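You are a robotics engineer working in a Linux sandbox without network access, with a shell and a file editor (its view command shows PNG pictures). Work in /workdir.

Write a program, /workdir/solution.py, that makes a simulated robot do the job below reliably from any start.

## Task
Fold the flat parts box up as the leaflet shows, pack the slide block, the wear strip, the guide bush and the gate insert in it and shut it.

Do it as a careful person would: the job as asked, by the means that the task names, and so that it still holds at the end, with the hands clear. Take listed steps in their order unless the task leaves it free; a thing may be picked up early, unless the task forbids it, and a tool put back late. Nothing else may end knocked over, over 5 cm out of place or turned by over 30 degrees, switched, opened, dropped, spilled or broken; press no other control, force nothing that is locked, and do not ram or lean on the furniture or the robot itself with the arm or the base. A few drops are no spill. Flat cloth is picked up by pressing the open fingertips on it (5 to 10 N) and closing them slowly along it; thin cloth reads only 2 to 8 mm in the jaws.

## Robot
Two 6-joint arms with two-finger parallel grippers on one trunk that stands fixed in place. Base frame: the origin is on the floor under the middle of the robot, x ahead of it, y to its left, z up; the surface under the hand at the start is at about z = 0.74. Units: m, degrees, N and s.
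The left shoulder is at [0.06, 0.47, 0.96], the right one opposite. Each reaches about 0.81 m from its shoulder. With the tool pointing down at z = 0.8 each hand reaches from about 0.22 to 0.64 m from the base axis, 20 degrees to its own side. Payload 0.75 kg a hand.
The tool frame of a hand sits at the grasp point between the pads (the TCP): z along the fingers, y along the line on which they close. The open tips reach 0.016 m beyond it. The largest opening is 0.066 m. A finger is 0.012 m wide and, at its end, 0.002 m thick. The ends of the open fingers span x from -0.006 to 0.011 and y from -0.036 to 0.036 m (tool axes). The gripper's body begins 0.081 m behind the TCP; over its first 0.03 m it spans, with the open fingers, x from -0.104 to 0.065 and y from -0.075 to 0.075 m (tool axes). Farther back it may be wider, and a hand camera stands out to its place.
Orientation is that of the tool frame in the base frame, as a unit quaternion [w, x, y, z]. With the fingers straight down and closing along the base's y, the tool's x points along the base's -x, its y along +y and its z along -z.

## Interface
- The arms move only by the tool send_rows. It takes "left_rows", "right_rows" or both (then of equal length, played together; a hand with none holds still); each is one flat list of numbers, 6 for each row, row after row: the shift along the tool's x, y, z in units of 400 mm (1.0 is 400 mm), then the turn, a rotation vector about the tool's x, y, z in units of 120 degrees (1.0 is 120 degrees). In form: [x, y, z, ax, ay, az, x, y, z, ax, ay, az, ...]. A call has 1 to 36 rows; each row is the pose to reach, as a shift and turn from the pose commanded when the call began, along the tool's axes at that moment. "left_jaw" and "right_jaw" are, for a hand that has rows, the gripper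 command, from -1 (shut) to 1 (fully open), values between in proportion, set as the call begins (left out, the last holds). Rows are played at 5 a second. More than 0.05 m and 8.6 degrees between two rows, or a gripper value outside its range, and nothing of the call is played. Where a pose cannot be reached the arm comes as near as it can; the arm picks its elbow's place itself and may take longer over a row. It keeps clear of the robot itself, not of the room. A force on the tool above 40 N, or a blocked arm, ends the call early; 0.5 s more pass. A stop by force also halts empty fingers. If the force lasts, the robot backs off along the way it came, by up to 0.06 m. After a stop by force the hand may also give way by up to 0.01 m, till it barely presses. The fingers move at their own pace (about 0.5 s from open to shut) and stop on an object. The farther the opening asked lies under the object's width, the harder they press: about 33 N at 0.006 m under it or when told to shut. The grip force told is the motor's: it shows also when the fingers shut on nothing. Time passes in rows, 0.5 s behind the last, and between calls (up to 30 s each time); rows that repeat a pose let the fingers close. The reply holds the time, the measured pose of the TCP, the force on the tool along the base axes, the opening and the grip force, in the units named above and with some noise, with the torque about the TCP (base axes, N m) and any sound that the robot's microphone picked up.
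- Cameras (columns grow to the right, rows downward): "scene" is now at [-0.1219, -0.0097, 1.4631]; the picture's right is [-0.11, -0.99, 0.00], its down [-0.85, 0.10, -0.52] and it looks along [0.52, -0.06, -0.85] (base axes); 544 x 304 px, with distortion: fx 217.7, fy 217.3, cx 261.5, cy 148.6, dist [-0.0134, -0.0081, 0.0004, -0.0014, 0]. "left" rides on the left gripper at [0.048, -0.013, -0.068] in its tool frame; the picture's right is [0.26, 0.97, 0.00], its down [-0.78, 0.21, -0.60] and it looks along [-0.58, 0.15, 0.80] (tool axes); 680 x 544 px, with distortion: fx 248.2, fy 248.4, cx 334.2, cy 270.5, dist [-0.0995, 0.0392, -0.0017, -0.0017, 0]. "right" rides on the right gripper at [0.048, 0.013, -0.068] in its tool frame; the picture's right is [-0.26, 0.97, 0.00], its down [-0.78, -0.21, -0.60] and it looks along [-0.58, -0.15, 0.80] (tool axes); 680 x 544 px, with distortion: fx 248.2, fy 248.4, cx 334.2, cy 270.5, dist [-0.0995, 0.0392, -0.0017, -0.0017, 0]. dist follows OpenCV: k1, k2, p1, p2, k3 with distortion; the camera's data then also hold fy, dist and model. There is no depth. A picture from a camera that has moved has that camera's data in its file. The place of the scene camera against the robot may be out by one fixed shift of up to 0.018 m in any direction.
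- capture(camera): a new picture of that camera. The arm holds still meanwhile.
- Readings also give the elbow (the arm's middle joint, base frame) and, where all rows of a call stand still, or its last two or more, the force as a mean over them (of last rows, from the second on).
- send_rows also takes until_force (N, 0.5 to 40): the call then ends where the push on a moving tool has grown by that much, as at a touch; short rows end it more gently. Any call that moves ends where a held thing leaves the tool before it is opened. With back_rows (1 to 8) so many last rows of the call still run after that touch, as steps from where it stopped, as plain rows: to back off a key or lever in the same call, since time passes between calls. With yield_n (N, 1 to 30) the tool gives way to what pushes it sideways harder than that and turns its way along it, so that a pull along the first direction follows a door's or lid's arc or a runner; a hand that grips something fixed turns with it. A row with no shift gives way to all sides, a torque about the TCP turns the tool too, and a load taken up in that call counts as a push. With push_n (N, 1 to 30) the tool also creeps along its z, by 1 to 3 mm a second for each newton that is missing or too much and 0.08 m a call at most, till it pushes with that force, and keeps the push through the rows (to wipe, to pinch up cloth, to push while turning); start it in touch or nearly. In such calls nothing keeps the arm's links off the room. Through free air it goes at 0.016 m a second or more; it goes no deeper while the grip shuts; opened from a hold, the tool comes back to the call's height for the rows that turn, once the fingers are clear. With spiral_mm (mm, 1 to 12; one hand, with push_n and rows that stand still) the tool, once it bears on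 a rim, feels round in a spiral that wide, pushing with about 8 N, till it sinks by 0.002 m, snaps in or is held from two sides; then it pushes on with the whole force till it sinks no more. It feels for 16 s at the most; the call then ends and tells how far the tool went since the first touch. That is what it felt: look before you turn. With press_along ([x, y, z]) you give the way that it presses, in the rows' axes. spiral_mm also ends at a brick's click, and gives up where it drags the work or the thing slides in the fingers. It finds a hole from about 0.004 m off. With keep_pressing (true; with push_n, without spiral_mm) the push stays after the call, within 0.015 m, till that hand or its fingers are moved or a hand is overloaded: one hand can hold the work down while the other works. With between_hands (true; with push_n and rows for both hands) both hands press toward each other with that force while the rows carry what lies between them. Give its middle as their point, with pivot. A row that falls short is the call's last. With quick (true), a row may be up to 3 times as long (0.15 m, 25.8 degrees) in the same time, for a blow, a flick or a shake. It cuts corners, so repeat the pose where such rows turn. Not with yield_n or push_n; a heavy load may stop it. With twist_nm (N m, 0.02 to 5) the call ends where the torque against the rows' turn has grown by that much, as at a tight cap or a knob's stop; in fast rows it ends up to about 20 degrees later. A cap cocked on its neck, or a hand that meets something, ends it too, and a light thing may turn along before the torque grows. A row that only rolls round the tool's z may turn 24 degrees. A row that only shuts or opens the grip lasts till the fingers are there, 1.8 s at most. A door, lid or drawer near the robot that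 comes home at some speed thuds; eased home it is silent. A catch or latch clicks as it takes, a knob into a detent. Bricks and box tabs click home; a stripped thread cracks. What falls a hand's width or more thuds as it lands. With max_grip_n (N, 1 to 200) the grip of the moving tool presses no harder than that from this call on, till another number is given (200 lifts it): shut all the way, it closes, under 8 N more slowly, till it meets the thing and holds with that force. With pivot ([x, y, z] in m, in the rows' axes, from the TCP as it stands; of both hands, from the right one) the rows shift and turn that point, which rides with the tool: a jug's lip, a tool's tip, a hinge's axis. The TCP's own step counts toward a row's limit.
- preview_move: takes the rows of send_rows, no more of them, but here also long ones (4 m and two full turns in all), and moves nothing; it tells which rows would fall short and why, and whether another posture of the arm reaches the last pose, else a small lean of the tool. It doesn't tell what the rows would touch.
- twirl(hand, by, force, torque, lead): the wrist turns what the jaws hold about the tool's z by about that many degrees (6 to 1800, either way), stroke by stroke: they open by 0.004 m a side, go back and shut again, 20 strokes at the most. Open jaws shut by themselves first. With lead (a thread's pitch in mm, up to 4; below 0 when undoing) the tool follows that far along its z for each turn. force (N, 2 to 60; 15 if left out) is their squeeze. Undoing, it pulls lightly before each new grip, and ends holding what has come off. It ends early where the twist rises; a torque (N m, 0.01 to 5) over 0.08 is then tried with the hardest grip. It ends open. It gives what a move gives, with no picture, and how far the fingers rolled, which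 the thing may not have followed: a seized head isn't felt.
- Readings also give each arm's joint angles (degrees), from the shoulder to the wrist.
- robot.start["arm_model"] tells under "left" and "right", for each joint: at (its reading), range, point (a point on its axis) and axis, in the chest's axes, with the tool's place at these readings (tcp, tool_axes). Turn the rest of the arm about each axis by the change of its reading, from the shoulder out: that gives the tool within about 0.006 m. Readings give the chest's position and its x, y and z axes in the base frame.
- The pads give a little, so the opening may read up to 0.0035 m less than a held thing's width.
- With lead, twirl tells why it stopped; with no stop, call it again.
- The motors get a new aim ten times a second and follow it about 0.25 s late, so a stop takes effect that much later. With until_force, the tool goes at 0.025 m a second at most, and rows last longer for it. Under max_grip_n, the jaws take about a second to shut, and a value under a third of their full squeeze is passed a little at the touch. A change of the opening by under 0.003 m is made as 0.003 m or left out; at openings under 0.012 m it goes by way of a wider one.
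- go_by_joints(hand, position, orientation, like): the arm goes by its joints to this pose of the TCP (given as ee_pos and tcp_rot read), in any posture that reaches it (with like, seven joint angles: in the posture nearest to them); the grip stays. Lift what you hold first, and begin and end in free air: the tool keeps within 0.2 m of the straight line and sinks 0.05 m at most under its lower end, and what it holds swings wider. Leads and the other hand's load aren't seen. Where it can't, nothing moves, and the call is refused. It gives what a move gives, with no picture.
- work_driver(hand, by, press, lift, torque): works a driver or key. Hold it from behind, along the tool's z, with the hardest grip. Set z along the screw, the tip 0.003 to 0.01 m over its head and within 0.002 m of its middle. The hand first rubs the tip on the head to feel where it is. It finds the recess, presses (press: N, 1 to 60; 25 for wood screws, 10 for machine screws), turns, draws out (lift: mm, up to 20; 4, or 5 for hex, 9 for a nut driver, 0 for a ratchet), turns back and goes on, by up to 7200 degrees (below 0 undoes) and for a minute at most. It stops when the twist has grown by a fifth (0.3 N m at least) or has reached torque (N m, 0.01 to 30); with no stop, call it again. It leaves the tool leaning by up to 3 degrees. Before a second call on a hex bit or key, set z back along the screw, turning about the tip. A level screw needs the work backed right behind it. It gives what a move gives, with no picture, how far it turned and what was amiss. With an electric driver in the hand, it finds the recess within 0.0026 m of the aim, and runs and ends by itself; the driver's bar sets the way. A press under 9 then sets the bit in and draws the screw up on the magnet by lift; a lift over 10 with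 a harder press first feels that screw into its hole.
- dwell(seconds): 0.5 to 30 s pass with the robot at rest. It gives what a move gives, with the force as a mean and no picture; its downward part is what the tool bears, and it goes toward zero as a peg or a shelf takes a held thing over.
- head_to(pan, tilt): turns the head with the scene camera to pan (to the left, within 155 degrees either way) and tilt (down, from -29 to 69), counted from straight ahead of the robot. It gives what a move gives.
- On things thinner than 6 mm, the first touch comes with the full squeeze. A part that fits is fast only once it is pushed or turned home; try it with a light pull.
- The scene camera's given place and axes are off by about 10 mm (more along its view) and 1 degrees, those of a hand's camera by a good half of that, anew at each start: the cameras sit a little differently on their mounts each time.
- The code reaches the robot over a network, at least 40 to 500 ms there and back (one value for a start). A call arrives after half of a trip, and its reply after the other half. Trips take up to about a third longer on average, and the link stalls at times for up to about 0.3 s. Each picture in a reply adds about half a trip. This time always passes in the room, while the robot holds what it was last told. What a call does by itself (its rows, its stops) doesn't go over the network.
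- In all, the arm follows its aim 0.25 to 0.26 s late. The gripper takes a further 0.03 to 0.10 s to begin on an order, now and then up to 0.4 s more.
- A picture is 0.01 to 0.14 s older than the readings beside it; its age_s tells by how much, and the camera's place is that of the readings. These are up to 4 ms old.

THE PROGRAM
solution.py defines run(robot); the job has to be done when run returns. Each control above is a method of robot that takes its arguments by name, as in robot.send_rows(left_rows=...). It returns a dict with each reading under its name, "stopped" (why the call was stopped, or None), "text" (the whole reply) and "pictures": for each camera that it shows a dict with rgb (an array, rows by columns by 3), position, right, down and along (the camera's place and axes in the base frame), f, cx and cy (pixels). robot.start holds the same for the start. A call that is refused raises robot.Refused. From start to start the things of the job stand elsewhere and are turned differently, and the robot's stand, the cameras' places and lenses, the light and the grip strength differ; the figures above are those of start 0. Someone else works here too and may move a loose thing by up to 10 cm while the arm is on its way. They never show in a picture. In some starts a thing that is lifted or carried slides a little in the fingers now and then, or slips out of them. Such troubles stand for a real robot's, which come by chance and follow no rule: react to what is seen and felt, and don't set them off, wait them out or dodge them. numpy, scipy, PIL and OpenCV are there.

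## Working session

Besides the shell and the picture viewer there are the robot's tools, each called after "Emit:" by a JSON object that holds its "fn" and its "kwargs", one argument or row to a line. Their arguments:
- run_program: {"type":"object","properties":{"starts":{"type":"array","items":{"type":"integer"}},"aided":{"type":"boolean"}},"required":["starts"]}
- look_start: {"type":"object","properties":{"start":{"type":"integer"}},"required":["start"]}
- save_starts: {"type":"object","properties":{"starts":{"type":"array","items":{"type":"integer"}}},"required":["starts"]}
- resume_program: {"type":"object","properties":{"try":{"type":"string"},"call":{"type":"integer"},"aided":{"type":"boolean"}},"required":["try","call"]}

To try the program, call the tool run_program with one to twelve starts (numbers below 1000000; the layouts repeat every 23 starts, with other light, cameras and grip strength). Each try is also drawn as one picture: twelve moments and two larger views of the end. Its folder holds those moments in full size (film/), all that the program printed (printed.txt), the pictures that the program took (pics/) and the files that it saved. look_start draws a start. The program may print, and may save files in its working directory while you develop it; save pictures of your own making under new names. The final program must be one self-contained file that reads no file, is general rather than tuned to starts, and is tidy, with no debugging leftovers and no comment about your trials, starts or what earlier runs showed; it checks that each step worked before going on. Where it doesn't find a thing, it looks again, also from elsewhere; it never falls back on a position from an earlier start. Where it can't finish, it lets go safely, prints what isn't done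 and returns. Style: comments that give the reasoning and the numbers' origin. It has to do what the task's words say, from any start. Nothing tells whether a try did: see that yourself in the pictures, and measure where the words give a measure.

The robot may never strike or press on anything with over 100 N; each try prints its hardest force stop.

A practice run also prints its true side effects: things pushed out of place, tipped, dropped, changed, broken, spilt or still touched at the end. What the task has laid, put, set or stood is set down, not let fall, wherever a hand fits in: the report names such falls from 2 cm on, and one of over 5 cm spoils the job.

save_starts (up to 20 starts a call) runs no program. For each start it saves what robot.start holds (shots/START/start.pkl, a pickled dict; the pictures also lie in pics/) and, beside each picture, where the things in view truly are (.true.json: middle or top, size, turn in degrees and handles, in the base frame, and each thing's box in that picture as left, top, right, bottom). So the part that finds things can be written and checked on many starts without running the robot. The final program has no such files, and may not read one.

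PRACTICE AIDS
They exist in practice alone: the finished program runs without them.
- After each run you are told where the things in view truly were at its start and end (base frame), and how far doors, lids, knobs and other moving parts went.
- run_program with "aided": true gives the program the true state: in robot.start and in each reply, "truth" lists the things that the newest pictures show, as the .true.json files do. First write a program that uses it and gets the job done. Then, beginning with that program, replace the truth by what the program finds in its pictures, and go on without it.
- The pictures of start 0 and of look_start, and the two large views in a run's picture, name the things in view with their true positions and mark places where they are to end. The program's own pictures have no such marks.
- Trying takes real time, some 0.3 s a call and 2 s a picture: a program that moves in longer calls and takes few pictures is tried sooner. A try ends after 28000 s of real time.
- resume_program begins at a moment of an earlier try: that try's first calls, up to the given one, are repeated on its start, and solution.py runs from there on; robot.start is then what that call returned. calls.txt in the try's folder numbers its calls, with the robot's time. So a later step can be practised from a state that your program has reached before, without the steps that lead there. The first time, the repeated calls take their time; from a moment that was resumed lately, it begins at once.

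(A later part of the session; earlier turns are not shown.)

```bash
cd /workdir && cat src/i_fold.py src/h_bench.py
```

```text
# ---------------------------------------------------------------- folding with one hand
HOVER = 0.11


class Fork:
    """One finger pins the card beside a crease while the other prises up the flat panel beyond it.

    The blank weighs too little to stay put against a crease, so something must hold it down."""

    def __init__(self, hands, arm, box, name, along):
        self.hands, self.arm = hands, arm
        poses = box.panel_poses()
        parent = poses[PANELS[name][0]]
        point, axis = crease_line(name)
        self.out = parent[:3, :3] @ PANELS[name][1]
        # The front wall is taken by the fold of its hem, since the hem itself stands up by then.
        edge = carry(poses["top"], crease_line("inner")[0]) if name == "front" else carry(poses[name], point + PANELS[name][1] * panel_length(name))
        reach = (edge - carry(parent, point)) @ self.out + CARD / 2 * np.sin(box.folds[name])
        self.inset = min(OPEN - 3.5 * MM - reach, 20 * MM)
        self.span = self.inset + reach
        self.overhang = edge[2] - TABLE + 12 * MM if name == "front" else None
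        self.start = self.pin = carry(parent, point + np.abs(axis) * along + Z * CARD / 2) - self.out * self.inset
        self.flat = -CARD / OPEN   # the tilt with one finger on the card and one on the table
        self.ease, self.side = max((arm.path_ease([self.goal(tilt, OPEN, side=side).T for tilt in np.radians([0, 15, 30, 44])]), side)
                                   for side in (1, -1))
        if min(self.pin[0], edge[0] + (self.pin - carry(parent, point))[0]) < NEAR_LIMIT - 0.01:
            self.ease = min(self.ease, 0)
        self.hover = raised(self.goal(0, OPEN).T, HOVER)

    def goal(self, tilt, opening, press=0, other=0, side=None):
        """The line of the jaws rises by tilt; the pinning finger presses with `press`, the other with `other`."""
        side = side or self.side
        R = axes(self.out * np.sin(tilt) - Z * np.cos(tilt), side * (self.out * np.cos(tilt) + Z * np.sin(tilt)))
        heel = 2 * MM * (tilt > 0)   # a tilted fingertip stands on the outer edge of its 2 mm end
        at = finger(-side, opening + 2 * heel)
        centre = at + (finger(side, opening) - at) * other / max(press + other, 1)
        return Push(placed(self.pin - self.out * heel, R, at), -Z * (press + other), centre)

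    def land(self, press):
        hands, arm = self.hands, self.arm
        T = self.goal(self.flat, OPEN).T
        if self.overhang:
            outside = pose(None, self.out * 18 * MM) @ T
            hands.move(arm, raised(outside, 70 * MM), raised(outside, self.overhang), step=15 * MM, jaw=OPEN)
        else:
            hands.move(arm, raised(T, 50 * MM), step=25 * MM, jaw=OPEN)
        hands.move(arm, raised(T, 6 * MM), step=15 * MM)
        hands.settle(arm)
        hands.play(arm, [T, self.goal(self.flat, OPEN, press / 2, 2), self.goal(self.flat, OPEN, press, 3)])

    def prise(self, span, squeeze, press, tilts, shove):
        """Squeeze the panel's edge toward the pin and tilt the hand: friction takes the edge along.

        The hand also shoves inward. Dragged the other way, the blank would load only the pin."""
        def goal(tilt, other=0):
            push = self.goal(tilt, span, press * (1 - 0.3 * tilt), other)
            push.force -= self.out * min(shove / self.arm.give(push, self.out), 6)
            return push

        self.hands.play(self.arm, [goal(self.flat, 3)] * 3, span - 18 * MM, max_grip_n=squeeze)
        tips(self, 'squeezed (span %.1f)' % (span / MM))  #DBG
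        for part in tilts:
            span = self.arm.width
            self.hands.play(self.arm, [goal(tilt) for tilt in np.radians(part)])
            tips(self, 'tilted')  #DBG

    def slid(self):
        """How far the pinning finger, and the blank under it, has slid."""
        return (carry(self.arm.tool, finger(-self.side, self.arm.width)) - self.start) * [1, 1, 0]

    def lower(self, tilt, press):
        """Let the panel go and put the free finger back on the table; the blank stays where it has slid to."""
        self.pin = self.pin - self.arm.lag(finger(-self.side, self.arm.width)) * [1, 1, 0]
        # Opening the jaws of a steeply tilted hand would drive the pinning finger into the table.
        self.hands.play(self.arm, [self.goal(t, self.arm.width, press) for t in np.linspace(tilt, 16 * DEG, 4)])
        self.hands.play(self.arm, [self.goal(t, OPEN, press) for t in np.linspace(14 * DEG, self.flat, 4)], OPEN)

    def pump(self):
        """Two strokes: the first breaks the crease, the second gets under the edge that then stands up."""
        self.land(18)
        self.prise(self.span, 10, 19, [(-1, 1, 3, 5, 7.5, 10), range(13, 38, 3)], 38 * MM)
        self.lower(37 * DEG, 10)
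        self.prise(self.span - 2 * MM, 7, 15, [range(2, 43, 4)], 19 * MM)

    def leave(self):
        """Open the jaws with the pinning finger kept in place, so that the panel springs back unhindered."""
        arm = self.arm
        T = placed(carry(arm.tool, finger(-self.side, arm.width)) + Z * 3 * MM, arm.aim[:3, :3], finger(-self.side))
        self.hands.move(arm, T, step=12 * MM, jaw=OPEN, max_grip_n=FULL_GRIP)
        self.hands.move(arm, raised(backed(T, 25 * MM), 25 * MM), raised(self.goal(0, OPEN).T, HOVER), step=20 * MM)


class Grip:
    """A panel held by its faces. Turning it presses its parent onto the table, which gives the counter-force."""

    def __init__(self, hands, arm, name, tips, inward, states, sides=(1, -1)):
        """The fingers point along `inward` and end at `tips`, both given in the flat blank."""
        self.hands, self.arm, self.name, self.box = hands, arm, name, states[0]
        self.slant = np.eye(4)   # how the hand departs from the box's true shape, to put a load on it
        poses = [box.panel_poses()[name] for box in states]
        seats = [placed(tips, axes(inward, side * Z)) for side in sides]
        self.ease, self.seat = max(((arm.path_ease([backed(poses[0] @ seat, 35 * MM)] + [T @ seat for T in poses]), seat) for seat in seats),
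                                   key=lambda pair: pair[0])
        self.hover = backed(self.tool(self.box), 30 * MM)
        self.hover = raised(self.hover, max(TABLE + 0.1 - carry(self.hover, TIP)[2], 30 * MM))

    def tool(self, box):
        return self.slant @ box.panel_poses()[self.name] @ self.seat

    def take(self, box, opening, T=None):
        self.box, T = box, self.tool(box) if T is None else T
        self.hands.move(self.arm, raised(backed(T, 35 * MM), 20 * MM), step=25 * MM, jaw=opening, max_grip_n=FULL_GRIP)
        self.hands.move(self.arm, backed(T, 30 * MM))
        self.hands.settle(self.arm)
        self.hands.move(self.arm, T)
        self.hands.set_jaws(self.arm, 0)
        log('   grip %.1f' % (self.arm.width / MM), self.arm.lag() / MM, end='')  #DBG

    def check(self):
        """Card in the jaws reads 1.8 mm, as the pads give; shut on nothing they read 0."""
        if not 0.8 * MM < self.arm.width < 6 * MM:
            raise Mishap(f"the {self.name} is not in the jaws")

    def scoop(self, box, held):
        """Take a panel that stands flatter than the hand can lean: the squeeze brings it up to the state `held`."""
        angle = np.arcsin(-self.tool(held)[2, 2])
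        point, out = crease_line(self.name)[0], PANELS[self.name][1]
        along = carry(self.seat, TIP) - point
        along -= out * np.dot(along, out)
        crossing = carry(box.panel_poses()[self.name], point + along + out * (panel_length(self.name) - 11 * MM))
        T = placed(crossing, self.tool(held)[:3, :3], TIP - Z * 10 * MM)
        T = backed(T, max(TABLE + 3 * MM + 15 * MM * np.cos(angle) - carry(T, TIP)[2], 0) / np.sin(angle))
        self.take(held, 30 * MM, T)
        # The squeeze can bring the panel upright only as the hand rises.
        self.box = self.box.changed(shift=(carry(T, TIP) - carry(self.tool(self.box), TIP)) * [1, 1, 0])
        self.hands.move(self.arm, self.tool(self.box), step=4 * MM)
        log('   risen %.1f' % (self.arm.width / MM), self.arm.lag() / MM)  #DBG
        self.check()

    def bring(self, box, press=0, step=10 * MM):
        n = max(len(line(self.tool(self.box), self.tool(box), step)), int(abs(box.folds[self.name] - self.box.folds[self.name]) / (6 * DEG)))
        # Where the arm is stiff, half a millimetre of error would use up a newton; so the aim also goes a little lower.
        path = [Push(raised(self.tool(blend(self.box, box, k / n)), -0.1 * MM * press), -Z * press) for k in range(n + 1)]
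        self.box = box
        self.hands.play(self.arm, path)

    def bend(self, degrees, press=3):
        self.bring(self.box.changed({self.name: degrees * DEG}), press)

    def take_higher(self, by):
        """Grip again nearer the edge. The panel must stand at rest, or it would lift the box with the finger."""
        self.hands.play(self.arm, [self.tool(self.box)] * 2, 26 * MM)
        self.seat = backed(self.seat, by)
        self.hands.move(self.arm, self.tool(self.box))
        self.hands.set_jaws(self.arm, 0)
        self.check()

    def flatten(self, stages):
        """Beyond 136 degrees the hand cannot lean with the panel; the upper finger presses it on alone.

        A stage is the jaws' opening (mm) and rows of the panel's angle, the hand's lean and the force."""
        upper = -1 if self.seat[2, 1] > 0 else 1
        spot = carry(self.seat, TIP) - Z * CARD / 2

        def goal(opening, angle, lean, force):
            R = self.tool(self.box.changed({self.name: (90 + lean) * DEG}))[:3, :3]
            at = finger(upper, max(opening * MM, CARD))
            point = carry(self.box.changed({self.name: angle * DEG}).panel_poses()[self.name], spot)
            return Push(placed(point, R, at), -Z * force, at)

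        try:
            for opening, rows in stages:
                self.hands.play(self.arm, [goal(opening, *row) for row in rows], opening * MM)
        except Mishap:
            pass   # stopped by force, the panel has been pressed as far as it goes
        log('   flatten', opening, peek(self.hands, self.arm), self.arm.force, self.arm.lag(self.arm.goal.at) / MM)  #DBG
        angle, lean, force = rows[-1]
        self.hands.play(self.arm, [goal(opening, a, min(lean, a - 90), force * max(a - 140, 0) / (angle - 140) / 2)
                                   for a in np.arange(angle, 90, -8)])
        self.hands.move(self.arm, raised(self.arm.aim, 70 * MM), step=20 * MM)

    def release(self, opening):
        T = self.tool(self.box)
        self.hands.play(self.arm, [T] * 2, opening)
        self.hands.move(self.arm, backed(T, 40 * MM), raised(backed(T, 40 * MM), 40 * MM), step=20 * MM)


# A crease springs back to 0.6 of what it was bent beyond 15 degrees, so only a panel pressed nearly
# flat stays upright. The sides' ears meet the walls at 150 degrees; the wings can go to 176.
PRESS_DOWN = [(0, [(140, 46, 6), (144, 46, 10), (146, 46, 12)]), (13, [(148, 46, 12), (148, 46, 12), (150, 40, 14), (151, 40, 16)])]
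PRESS_FLAT = [PRESS_DOWN[0], (13, [(149, 46, 12), (152, 40, 12)]), (20, [(156, 32, 13), (162, 24, 13)]),
              (26, [(167, 15, 13), (172, 8, 14), (176, 5, 15), (176, 5, 15)])]


def edge_grip(hands, arm, name, along, states, depth=22 * MM):
    point, axis = crease_line(name)
    out = PANELS[name][1]
    return Grip(hands, arm, name, point + np.abs(axis) * along + out * (panel_length(name) - depth), -out, states)


def ear_grip(hands, arm, box, name):
    """From above, on the upright side's ear, with ease to roll it in by 165 degrees."""
    side = PANELS[name][0]
    up = PANELS[side][1]
    states = [box.changed({side: 86 * DEG, name: angle}) for angle in np.linspace(box.folds[name], 165 * DEG, 5)]
    return Grip(hands, arm, name, crease_line(name)[0] + PANELS[name][1] * 34 * MM + up * 126 * MM, -up, states)


class Drag:
    """The fingertips press on a flat wing or ear and slide the blank: rubber grips card better than card does wood."""
    PRESS = 12

    def __init__(self, hands, arm, states):
        self.hands, self.arm = hands, arm
        few = states[:-1:3] + states[-1:]

        def merit(seat):
            path = [state.frame @ seat for state in few]
            ease, points = arm.path_ease(path), np.array(path)[:, :3, 3]
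            # Fingertips twist on the card unless they travel some 0.25 m for each radian that it is to turn.
            lacking = 0.25 * np.abs(wrap(np.diff([state.yaw for state in few]))) - np.linalg.norm(np.diff(points, axis=0), axis=1)
            return -9 if ease < 0 else (min(ease, 12 * DEG) - 4 * lacking.clip(0).sum() - 5 * max(NEAR_LIMIT - points[:, 0].min(), 0)
                                        - 0.02 * np.abs(arm.solve(path[0]) - arm.aim_joints).max())

        spots = [(sign * 107, 205) for sign in SIDES.values()]
        spots += [(sign * 116, y) for side, sign in SIDES.items() for y in (-96, 94) if states[0].folds[side + " side"] < 5 * DEG]
        self.seat = max((placed(np.r_[np.array(spot) * MM, CARD], axes(-Z, heading(roll)))
                         for spot in spots for roll in np.radians(np.arange(0, 360, 30))), key=merit)
        self.hover = raised(states[0].frame @ self.seat, HOVER)
        log('   drag', carry(self.seat, TIP)[:2] / MM, '%.2f' % merit(self.seat))  #DBG

    def run(self, states):
        hands, arm = self.hands, self.arm
        path = [states[0].frame @ self.seat]
        for state in states[1:]:
            path += line(path[-1], state.frame @ self.seat, 14 * MM)
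        hands.move(arm, raised(path[0], 6 * MM), step=20 * MM, jaw=20 * MM)
        hands.settle(arm)
        pulls = [Push(T, self.PRESS * (0.3 * unit(T[:3, 3] - last[:3, 3]) - Z)) for last, T in zip(path, path[1:])]
        hands.play(arm, [Push(path[0], -Z * share * self.PRESS) for share in (0, 0.5, 1)] + pulls
                   + [Push(path[-1], -Z * share * self.PRESS) for share in (1, 0.5, 0)])
        hands.move(arm, raised(path[-1], 10 * MM), raised(path[-1], HOVER), step=20 * MM)


class Tow:
    """Once a side stands up, it is the handle by which the box is slid."""

    def __init__(self, hands, arm, states):
        def grip(name):
            lifted = {name: min(states[0].folds[name] + 10 * DEG, 88 * DEG)}
            return edge_grip(hands, arm, name, 0, [state.changed(lifted) for state in states[::3] + states[-1:]])

        self.held = max((grip(name) for name in upright_sides(states[0])), key=lambda grip: grip.ease)
        self.hover = raised(self.held.tool(self.held.box), 80 * MM)

    def run(self, states):
        held = self.held
        states = [state.changed({held.name: held.box.folds[held.name]}) for state in states]
        held.take(states[0], 44 * MM)
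        held.check()
        held.hands.play(held.arm, [Push(held.tool(state), -Z) for state in states])
        held.box = states[-1]
        held.release(44 * MM)


def upright_sides(box):
    return [side + " side" for side in SIDES if box.folds[side + " side"] > 55 * DEG]
# ---------------------------------------------------------------- room on the table, and moving the box about
# The deck hides the table nearer than this from the head, so no finger presses there.
NEAR_LIMIT = 0.27


class Bench:
    """Where the table is bare: wherever a scene picture showed wood, and under the blank."""

    def __init__(self, views, blank):
        under = filled(shadows(blank, Z * 10), np.array([MAP_X[0], MAP_Y[0]]), (len(MAP_X), len(MAP_Y)))
        bare = cv2.dilate(under, np.ones((7, 7), np.uint8))
        for view in views:
            pale, _, valid = paleness(view)
            bare |= valid & (pale < 0.45)
        bare = cv2.morphologyEx(bare, cv2.MORPH_CLOSE, np.ones((5, 5), np.uint8))
        hidden = MAP_X < NEAR_LIMIT + 0.02
        bare[hidden] = bare[hidden.sum()]
        bare[MAP_X < DECK_EDGE - 0.03] = 0
        self.distance = (cv2.distanceTransform(bare, cv2.DIST_L2, 5) - cv2.distanceTransform(1 - bare, cv2.DIST_L2, 5)) * GRID

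    def room(self, outline, box):
        """The least distance from the box's outline (in its own axes) to anything else."""
        cells = (carry(box.frame, outline)[:, :2] - [MAP_X[0], MAP_Y[0]]) / GRID
        return map_coordinates(self.distance, cells.T, order=1, mode="nearest").min()

    def stand(self, box, wanted, ease, drift, may_stay):
        """The place nearest the wanted one (x, y, yaw in degrees) where the box has room and the hands have ease.

        `drift` is how far the work will shove the box, in its own axes."""
        outline = Box(0, 0, 0, box.folds).rims()[::5]
        outline = np.vstack([outline, outline + drift])

        def cost(place):
            return np.hypot(place.x - wanted[0], place.y - wanted[1]) / (20 * MM) + abs(wrap(place.yaw - wanted[2] * DEG)) / (5 * DEG)

        steps = np.arange(-7, 8) * 15 * MM
        places = sorted((Box(wanted[0] + dx, wanted[1] + dy, (wanted[2] + da) * DEG, box.folds)
                         for dx in steps for dy in steps for da in range(-20, 21, 5) if wanted[0] + dx > NEAR_LIMIT + 0.02), key=cost)
        best, best_margin = None, -np.inf
        for place in ([box] if may_stay and abs(wrap(box.yaw - wanted[2] * DEG)) < 22 * DEG else []) + places:
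            # Enough is 10 mm of room and 7 degrees of ease; a place that the box already has may have less.
            # Room gives way first: a neighbour nudged by some millimetres is no harm, a pose out of reach is.
            margin = (self.room(outline, place) + 20 * MM) / (30 * MM) + 0.23 * (place is box)
            if margin > best_margin:
                margin = min(margin, ease(place) / (7 * DEG) + 0.3 * (place is box))
                if margin >= 1:
                    return place
                if margin > best_margin:
                    best, best_margin = place, margin
        log('   tight stand %.2f' % best_margin)  #DBG
        return best

    def route(self, box, goal):
        """States that take the box to a place, by the half-way place that leaves most room on a short way."""
        outline = Box(0, 0, 0, box.folds).rims()[::5]
        enough = min(self.room(outline, box), self.room(outline, goal), 15 * MM)
        middle = blend(box, goal, 0.5)
        quarter = wrap(goal.yaw - box.yaw) / 4

        def states(shift, count):
            via = middle.changed(shift=shift)
            return [blend(a, b, k / count) for a, b in ((box, via), (via, goal)) for k in range(count)] + [goal]

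        def merit(shift):
            room = min(self.room(outline, state) for state in states(shift, 4))
            return min(room, enough) - 0.05 * np.hypot(*shift[:2]) - 0.01 * abs(shift[2]) - (middle.x + shift[0] < NEAR_LIMIT + 0.02)

        steps = np.arange(-4, 5) * 25 * MM
        shift = max(((dx, dy, da * quarter) for dx in steps for dy in steps for da in (-1, 0, 1)), key=merit)
        length = np.hypot(goal.x - box.x, goal.y - box.y) / 2 + np.hypot(*shift[:2])
        log('   route room %.0f of %.0f' % (min(self.room(outline, s) for s in states(shift, 4)) / MM, enough / MM))  #DBG
        return states(shift, int(max(length / (12 * MM), (2 * abs(quarter) + abs(shift[2])) / (4 * DEG))) + 1)
```

```bash
cd /workdir && cat dev/dbg.py dev/show.py; ls runs | grep 079
```

```text
import pickle, time, json, base64, zlib, traceback
np.set_printoptions(precision=1,suppress=True,linewidth=200)
LOG=open('log.txt','w')
def log(*a,**k): print(*a,file=LOG,**k); LOG.flush()
SHORT={'right side':'RS','left side':'LS','back wall':'BW','front wall':'FW','wall top':'WT','inner wall':'IW','right back ear':'RBE','left back ear':'LBE','right front ear':'RFE','left front ear':'LFE','lid':'LID','lid flap':'FLAP','right lid wing':'RW','left lid wing':'LW'}
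TRUE={'right side':'right side','left side':'left side','back wall':'back','front wall':'front','wall top':'top','inner wall':'inner','right back ear':'right back ear','left back ear':'left back ear','right front ear':'right front ear','left front ear':'left front ear','lid':'lid','lid flap':'flap','right lid wing':'right wing','left lid wing':'left wing'}
ABB={TRUE[k]:v for k,v in SHORT.items()}
def tstr(r):
    o=[]
    T={t['name'].replace('flat parts box','').strip():t for t in r.get('truth') or []}
    if '' in T: t=T['']; o.append('[%.0f %.0f %.0f y%d t%s]'%(*(np.array(t['centre'])*1000),t['yaw'],t['tilt']))
    o+=['%s=%d'%(SHORT[n],round(T[n]['now'])) for n in SHORT if n in T and abs(T[n]['now'])>1.5]
    return ' '.join(o)
def true_box(r,old=None):
    T={t['name'].replace('flat parts box','').strip():t for t in r.get('truth') or []}
    if '' not in T: return old
    t=T['']; yaw=t['yaw']*DEG
    f=dict(old.folds) if old else {}
    f.update({TRUE[n]:t['now']*DEG for n,t in T.items() if n in TRUE})
    return Box(T['']['centre'][0],T['']['centre'][1],yaw,f)
class Count:
    def __init__(s,r,n=0): s.r=r; s.n=n; s.start=r.start; s.Refused=r.Refused; s.truth=r.start; s.all={}; s.aided=bool(r.start.get('truth'))
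    def __getattr__(s,k):
        f=getattr(s.r,k)
        def g(**kw):
            try: r=f(**kw)
            except s.Refused as e: log('   REFUSED',k,str(e)[:200]); raise
            s.n+=1
            if r.get('truth') and k=='capture': s.truth=r; s.all.update({t['name']:t for t in r['truth']})
            for x in r.get('text','').split('\n'):
                if any(k in x.lower() for k in ('click','sound','heard','thud','crack')): log('   SOUND',s.n,x[:200])
            return r
        return g
def inbox(box,p): return carry(inverse(box.frame),p)/MM
def fing(a,box,side=-1): return 'B%s A%s w%.1f'%(inbox(box,carry(a.tool,finger(-side,a.width)))[1:],inbox(box,carry(a.tool,finger(side,a.width)))[1:],a.width/MM)
def bstr(b): return '[%.1f %.1f y%.1f] '%(b.x/MM,b.y/MM,b.yaw/DEG)+' '.join('%s=%d'%(SHORT[k],round(b.folds[n]/DEG)) for k,n in TRUE.items() if abs(b.folds[n])>1.5*DEG)
def bdict(b): return b and dict(x=b.x,y=b.y,yaw=b.yaw,folds=dict(b.folds))
META=[]; FITS=[]; JOB=[None]
def keep(H,v,cam):
    v.n=H.robot.n; cv2.imwrite('v%04d.jpg'%v.n,v.rgb[...,::-1],[cv2.IMWRITE_JPEG_QUALITY,94,cv2.IMWRITE_JPEG_SAMPLING_FACTOR,cv2.IMWRITE_JPEG_SAMPLING_FACTOR_444])
    META.append(dict(n=v.n,cam=cam,focal=v.focal,centre=v.centre,dist=v.dist,camera=v.camera,truth=H.robot.truth.get('truth'),box=JOB[0] and bdict(JOB[0].box)))
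def dump(job): pickle.dump(dict(views=META,fits=FITS,off=getattr(job,'off',None)),open('meta.pkl','wb'))
VERBOSE=[False]; PEEK=[True]; LAST=None; CK={}
def peek(H,arm):
    if not (H.robot.aided and PEEK[0]): return ''
    H.robot.capture(camera=arm.name); return tstr(H.robot.truth)
def tips(f,what):
    a=f.arm; o=[]
    for sd in (-f.side,f.side):
        p=carry(a.tool,finger(sd,a.width))-f.pin; o.append('(%.1f %.1f)'%((p@f.out-f.inset)/MM,(p[2]+CARD)/MM))
    log('    .',what,'A',o[0],'B',o[1],'w %.1f g %.1f'%(a.width/MM,f.hands.reply[a.name+'_grasp_force']),a.force,peek(f.hands,a) if VERBOSE[0] else '')
def calibrated(job):
    t=true_box(job.hands.robot.truth)
    job.off=np.array([job.box.x-t.x,job.box.y-t.y,0]) if t else np.zeros(3); log('OFF',job.off/MM,'scene err',job.scene_error[:3,3]/MM,rotvec_of(job.scene_error[:3,:3])/DEG)
def judged(job,box,outcomes,least):
    R=job.hands.robot; t=true_box(dict(truth=list(R.all.values())),box) if R.aided else None
    unsure=outcomes[0]
    FITS.append(dict(views=[v.n for v in job.views[-3:] if hasattr(v,'n')],prior=bdict(job.box),unsure=unsure,outcomes=outcomes,got=bdict(box),fit=box.fit,true=bdict(t)))
    doubt=' doubt %.1f'%(box.doubt/DEG) if unsure else ''
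    if t is None or t is box: log('  seen',R.n,'fit %.2f'%box.fit+doubt,'|',bstr(box) if unsure else bstr(box).split(']')[0]+']'); return box
    t=t.changed(shift=job.off); e=np.array([box.x-t.x,box.y-t.y])/MM; de={n:(box.folds[n]-t.folds[n])/DEG for n in CREASES}
    bad=np.hypot(*e)>12 or abs(wrap(box.yaw-t.yaw))>4*DEG or max(map(abs,de.values()))>10
    log('  seen',R.n,'fit %.2f'%box.fit+doubt,'err %.0f %.0f %.0f'%(*e,wrap(box.yaw-t.yaw)/DEG),' '.join('%s%+d'%(ABB[n],d) for n,d in de.items() if abs(d)>3.5),'WRONG' if bad else '','|',bstr(t) if unsure or bad else bstr(t).split(']')[0]+']')
    return box
def news(r): return ' / '.join(x for x in r['text'].split('\n') if x and not x.startswith(('left_','right_','time:','chest ','head pan','left joints allow','right joints allow')))[:230]
def checkpoint(job,what):
    H=job.hands; k=[w for w,_ in job.steps()].index(what); log('STEP',k,what,'call',H.robot.n,'t=%.0f'%H.reply['time'],'real %.0f'%(time.time()-T0))
    if job.bench is None: return
    d=dict(step=k,n=H.robot.n,key=np.r_[H.left.joints,H.right.joints],arms=[{**vars(a),'goal':vars(a.goal)} for a in H.arms],box=bdict(job.box),bare=np.packbits(job.bench.distance>0),
           more={k:v for k,v in vars(job).items() if k not in ('hands','box','bench','views')},all=H.robot.all)
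    open('step%02d.ck'%k,'wb').write(zlib.compress(pickle.dumps(d))); dump(job)
T0=time.time()
def begin(job,robot):
    JOB[0]=job; H=job.hands; H.robot=Count(robot)
    if robot.start['time']<1: return job,0
    key=np.r_[H.left.joints,H.right.joints]
    d=min((pickle.loads(zlib.decompress(base64.b64decode(c))) for c in CK.values()),key=lambda d:np.abs(d['key']-key).max()); log('resumed, key off %.2f deg'%(np.abs(d['key']-key).max()/DEG))
    H.robot.n=d['n']; H.robot.all=d['all']
    for a,v in zip(H.arms,d['arms']): vars(a).update(v); a.goal=Push(**v['goal'])
    vars(job).update(d['more']); job.box=Box(**d['box']); job.bench=Bench.__new__(Bench)
    bare=np.unpackbits(d['bare'])[:len(MAP_X)*len(MAP_Y)].reshape(len(MAP_X),-1)
    job.bench.distance=(cv2.distanceTransform(bare,cv2.DIST_L2,5)-cv2.distanceTransform(1-bare,cv2.DIST_L2,5))*GRID
    job.views=[H.look(H.right)]
    return job,d['step']
def finish(job,left):
    H=job.hands; H.robot.capture(camera='scene'); log('END','DONE' if not left else 'FAILED','t=%.0f'%H.reply['time'],'real %.0f'%(time.time()-T0),tstr(H.robot.truth)); dump(job)
def hand_gap(H):
    (a,ra),(b,rb)=[hand_balls(x.tool,x.width) for x in H.arms]
    return (np.linalg.norm(a[:,None]-b,axis=2)-ra[:,None]-rb).min()
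def parted(job,seen):
    A=job.hands.robot.all; o=[]
    for n,T in seen.items():
        e='' if n not in A else ' e%.0f z%.0f'%(np.linalg.norm((T[:3,3]-job.off-A[n]['centre'])[:2])/MM,(T[2,3]-A[n]['centre'][2])/MM)
        o.append('%s %.2f [%.0f %.0f %.0f]%s'%(n.split()[1],scores[n],*inbox(job.box,T[:3,3]),e))
    log('  parts',job.hands.robot.n,' | '.join(o))
#!/usr/bin/env python3
# show.py run[:start,start] [from step] [to step] [-v]
import sys,re,glob
a=[x for x in sys.argv[1:] if x!='-v']; verbose='-v' in sys.argv
run,_,st=a[0].partition(':'); lo=int(a[1]) if len(a)>1 else 0; hi=int(a[2]) if len(a)>2 else 99
for d in sorted(glob.glob(f'/workdir/runs/{int(run):03d}_*')):
    if st and re.sub(r'.*start','',d) not in st.split(','): continue
    print('==',d[14:]); last={}; step=0; out=''
    for l in open(d+'/log.txt'):
        l=l.rstrip()
        m=re.match(r'STEP (\d+)',l)
        if m: step=int(m[1])
        def f(m):
            same=m[1] in last and abs(last[m[1]]-int(m[2]))<=1
            if not same: last[m[1]]=int(m[2])
            return '' if same else m[0]
        if not l.startswith('END'): l=re.sub(r' ([A-Z]{2,4})=(-?\d+)',f,l)
        if not lo<=step<=hi: continue
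        if not verbose:
            if l.startswith('    .'): continue
            m=re.match(r'   route room (-?\d+)',l)
            if m and int(m[1])>3: continue
            if re.match(r'  seen \d+ fit (0\.[789]|1)\d* err -?[0-3] -?[0-3] -?[01] *\|[^=]*$',l) and not out.startswith(' slide'): continue
        out=l if not l.startswith(('  seen','   route')) or not out.startswith(' slide') else (' slide' if out!=' slide' or l.startswith('   route') else '')
        l=re.sub(r'(\d)\.\d(?=[ \]])',r'\1',l) if not verbose and 'zero' not in l and 'grip' not in l else l
        l=re.sub(r' +',' ',l).replace('[ ','[').replace('stops so far: ','').replace('the commanded pose is now the measured one','').replace('(the readings are from after the stop)','')
        print(l[:190])
079_start47
079_start50
079_start51
079_start53
079_start54
079_start55
079_start56
079_start57
079_start59
079_start61
079_start62
079_start66
```

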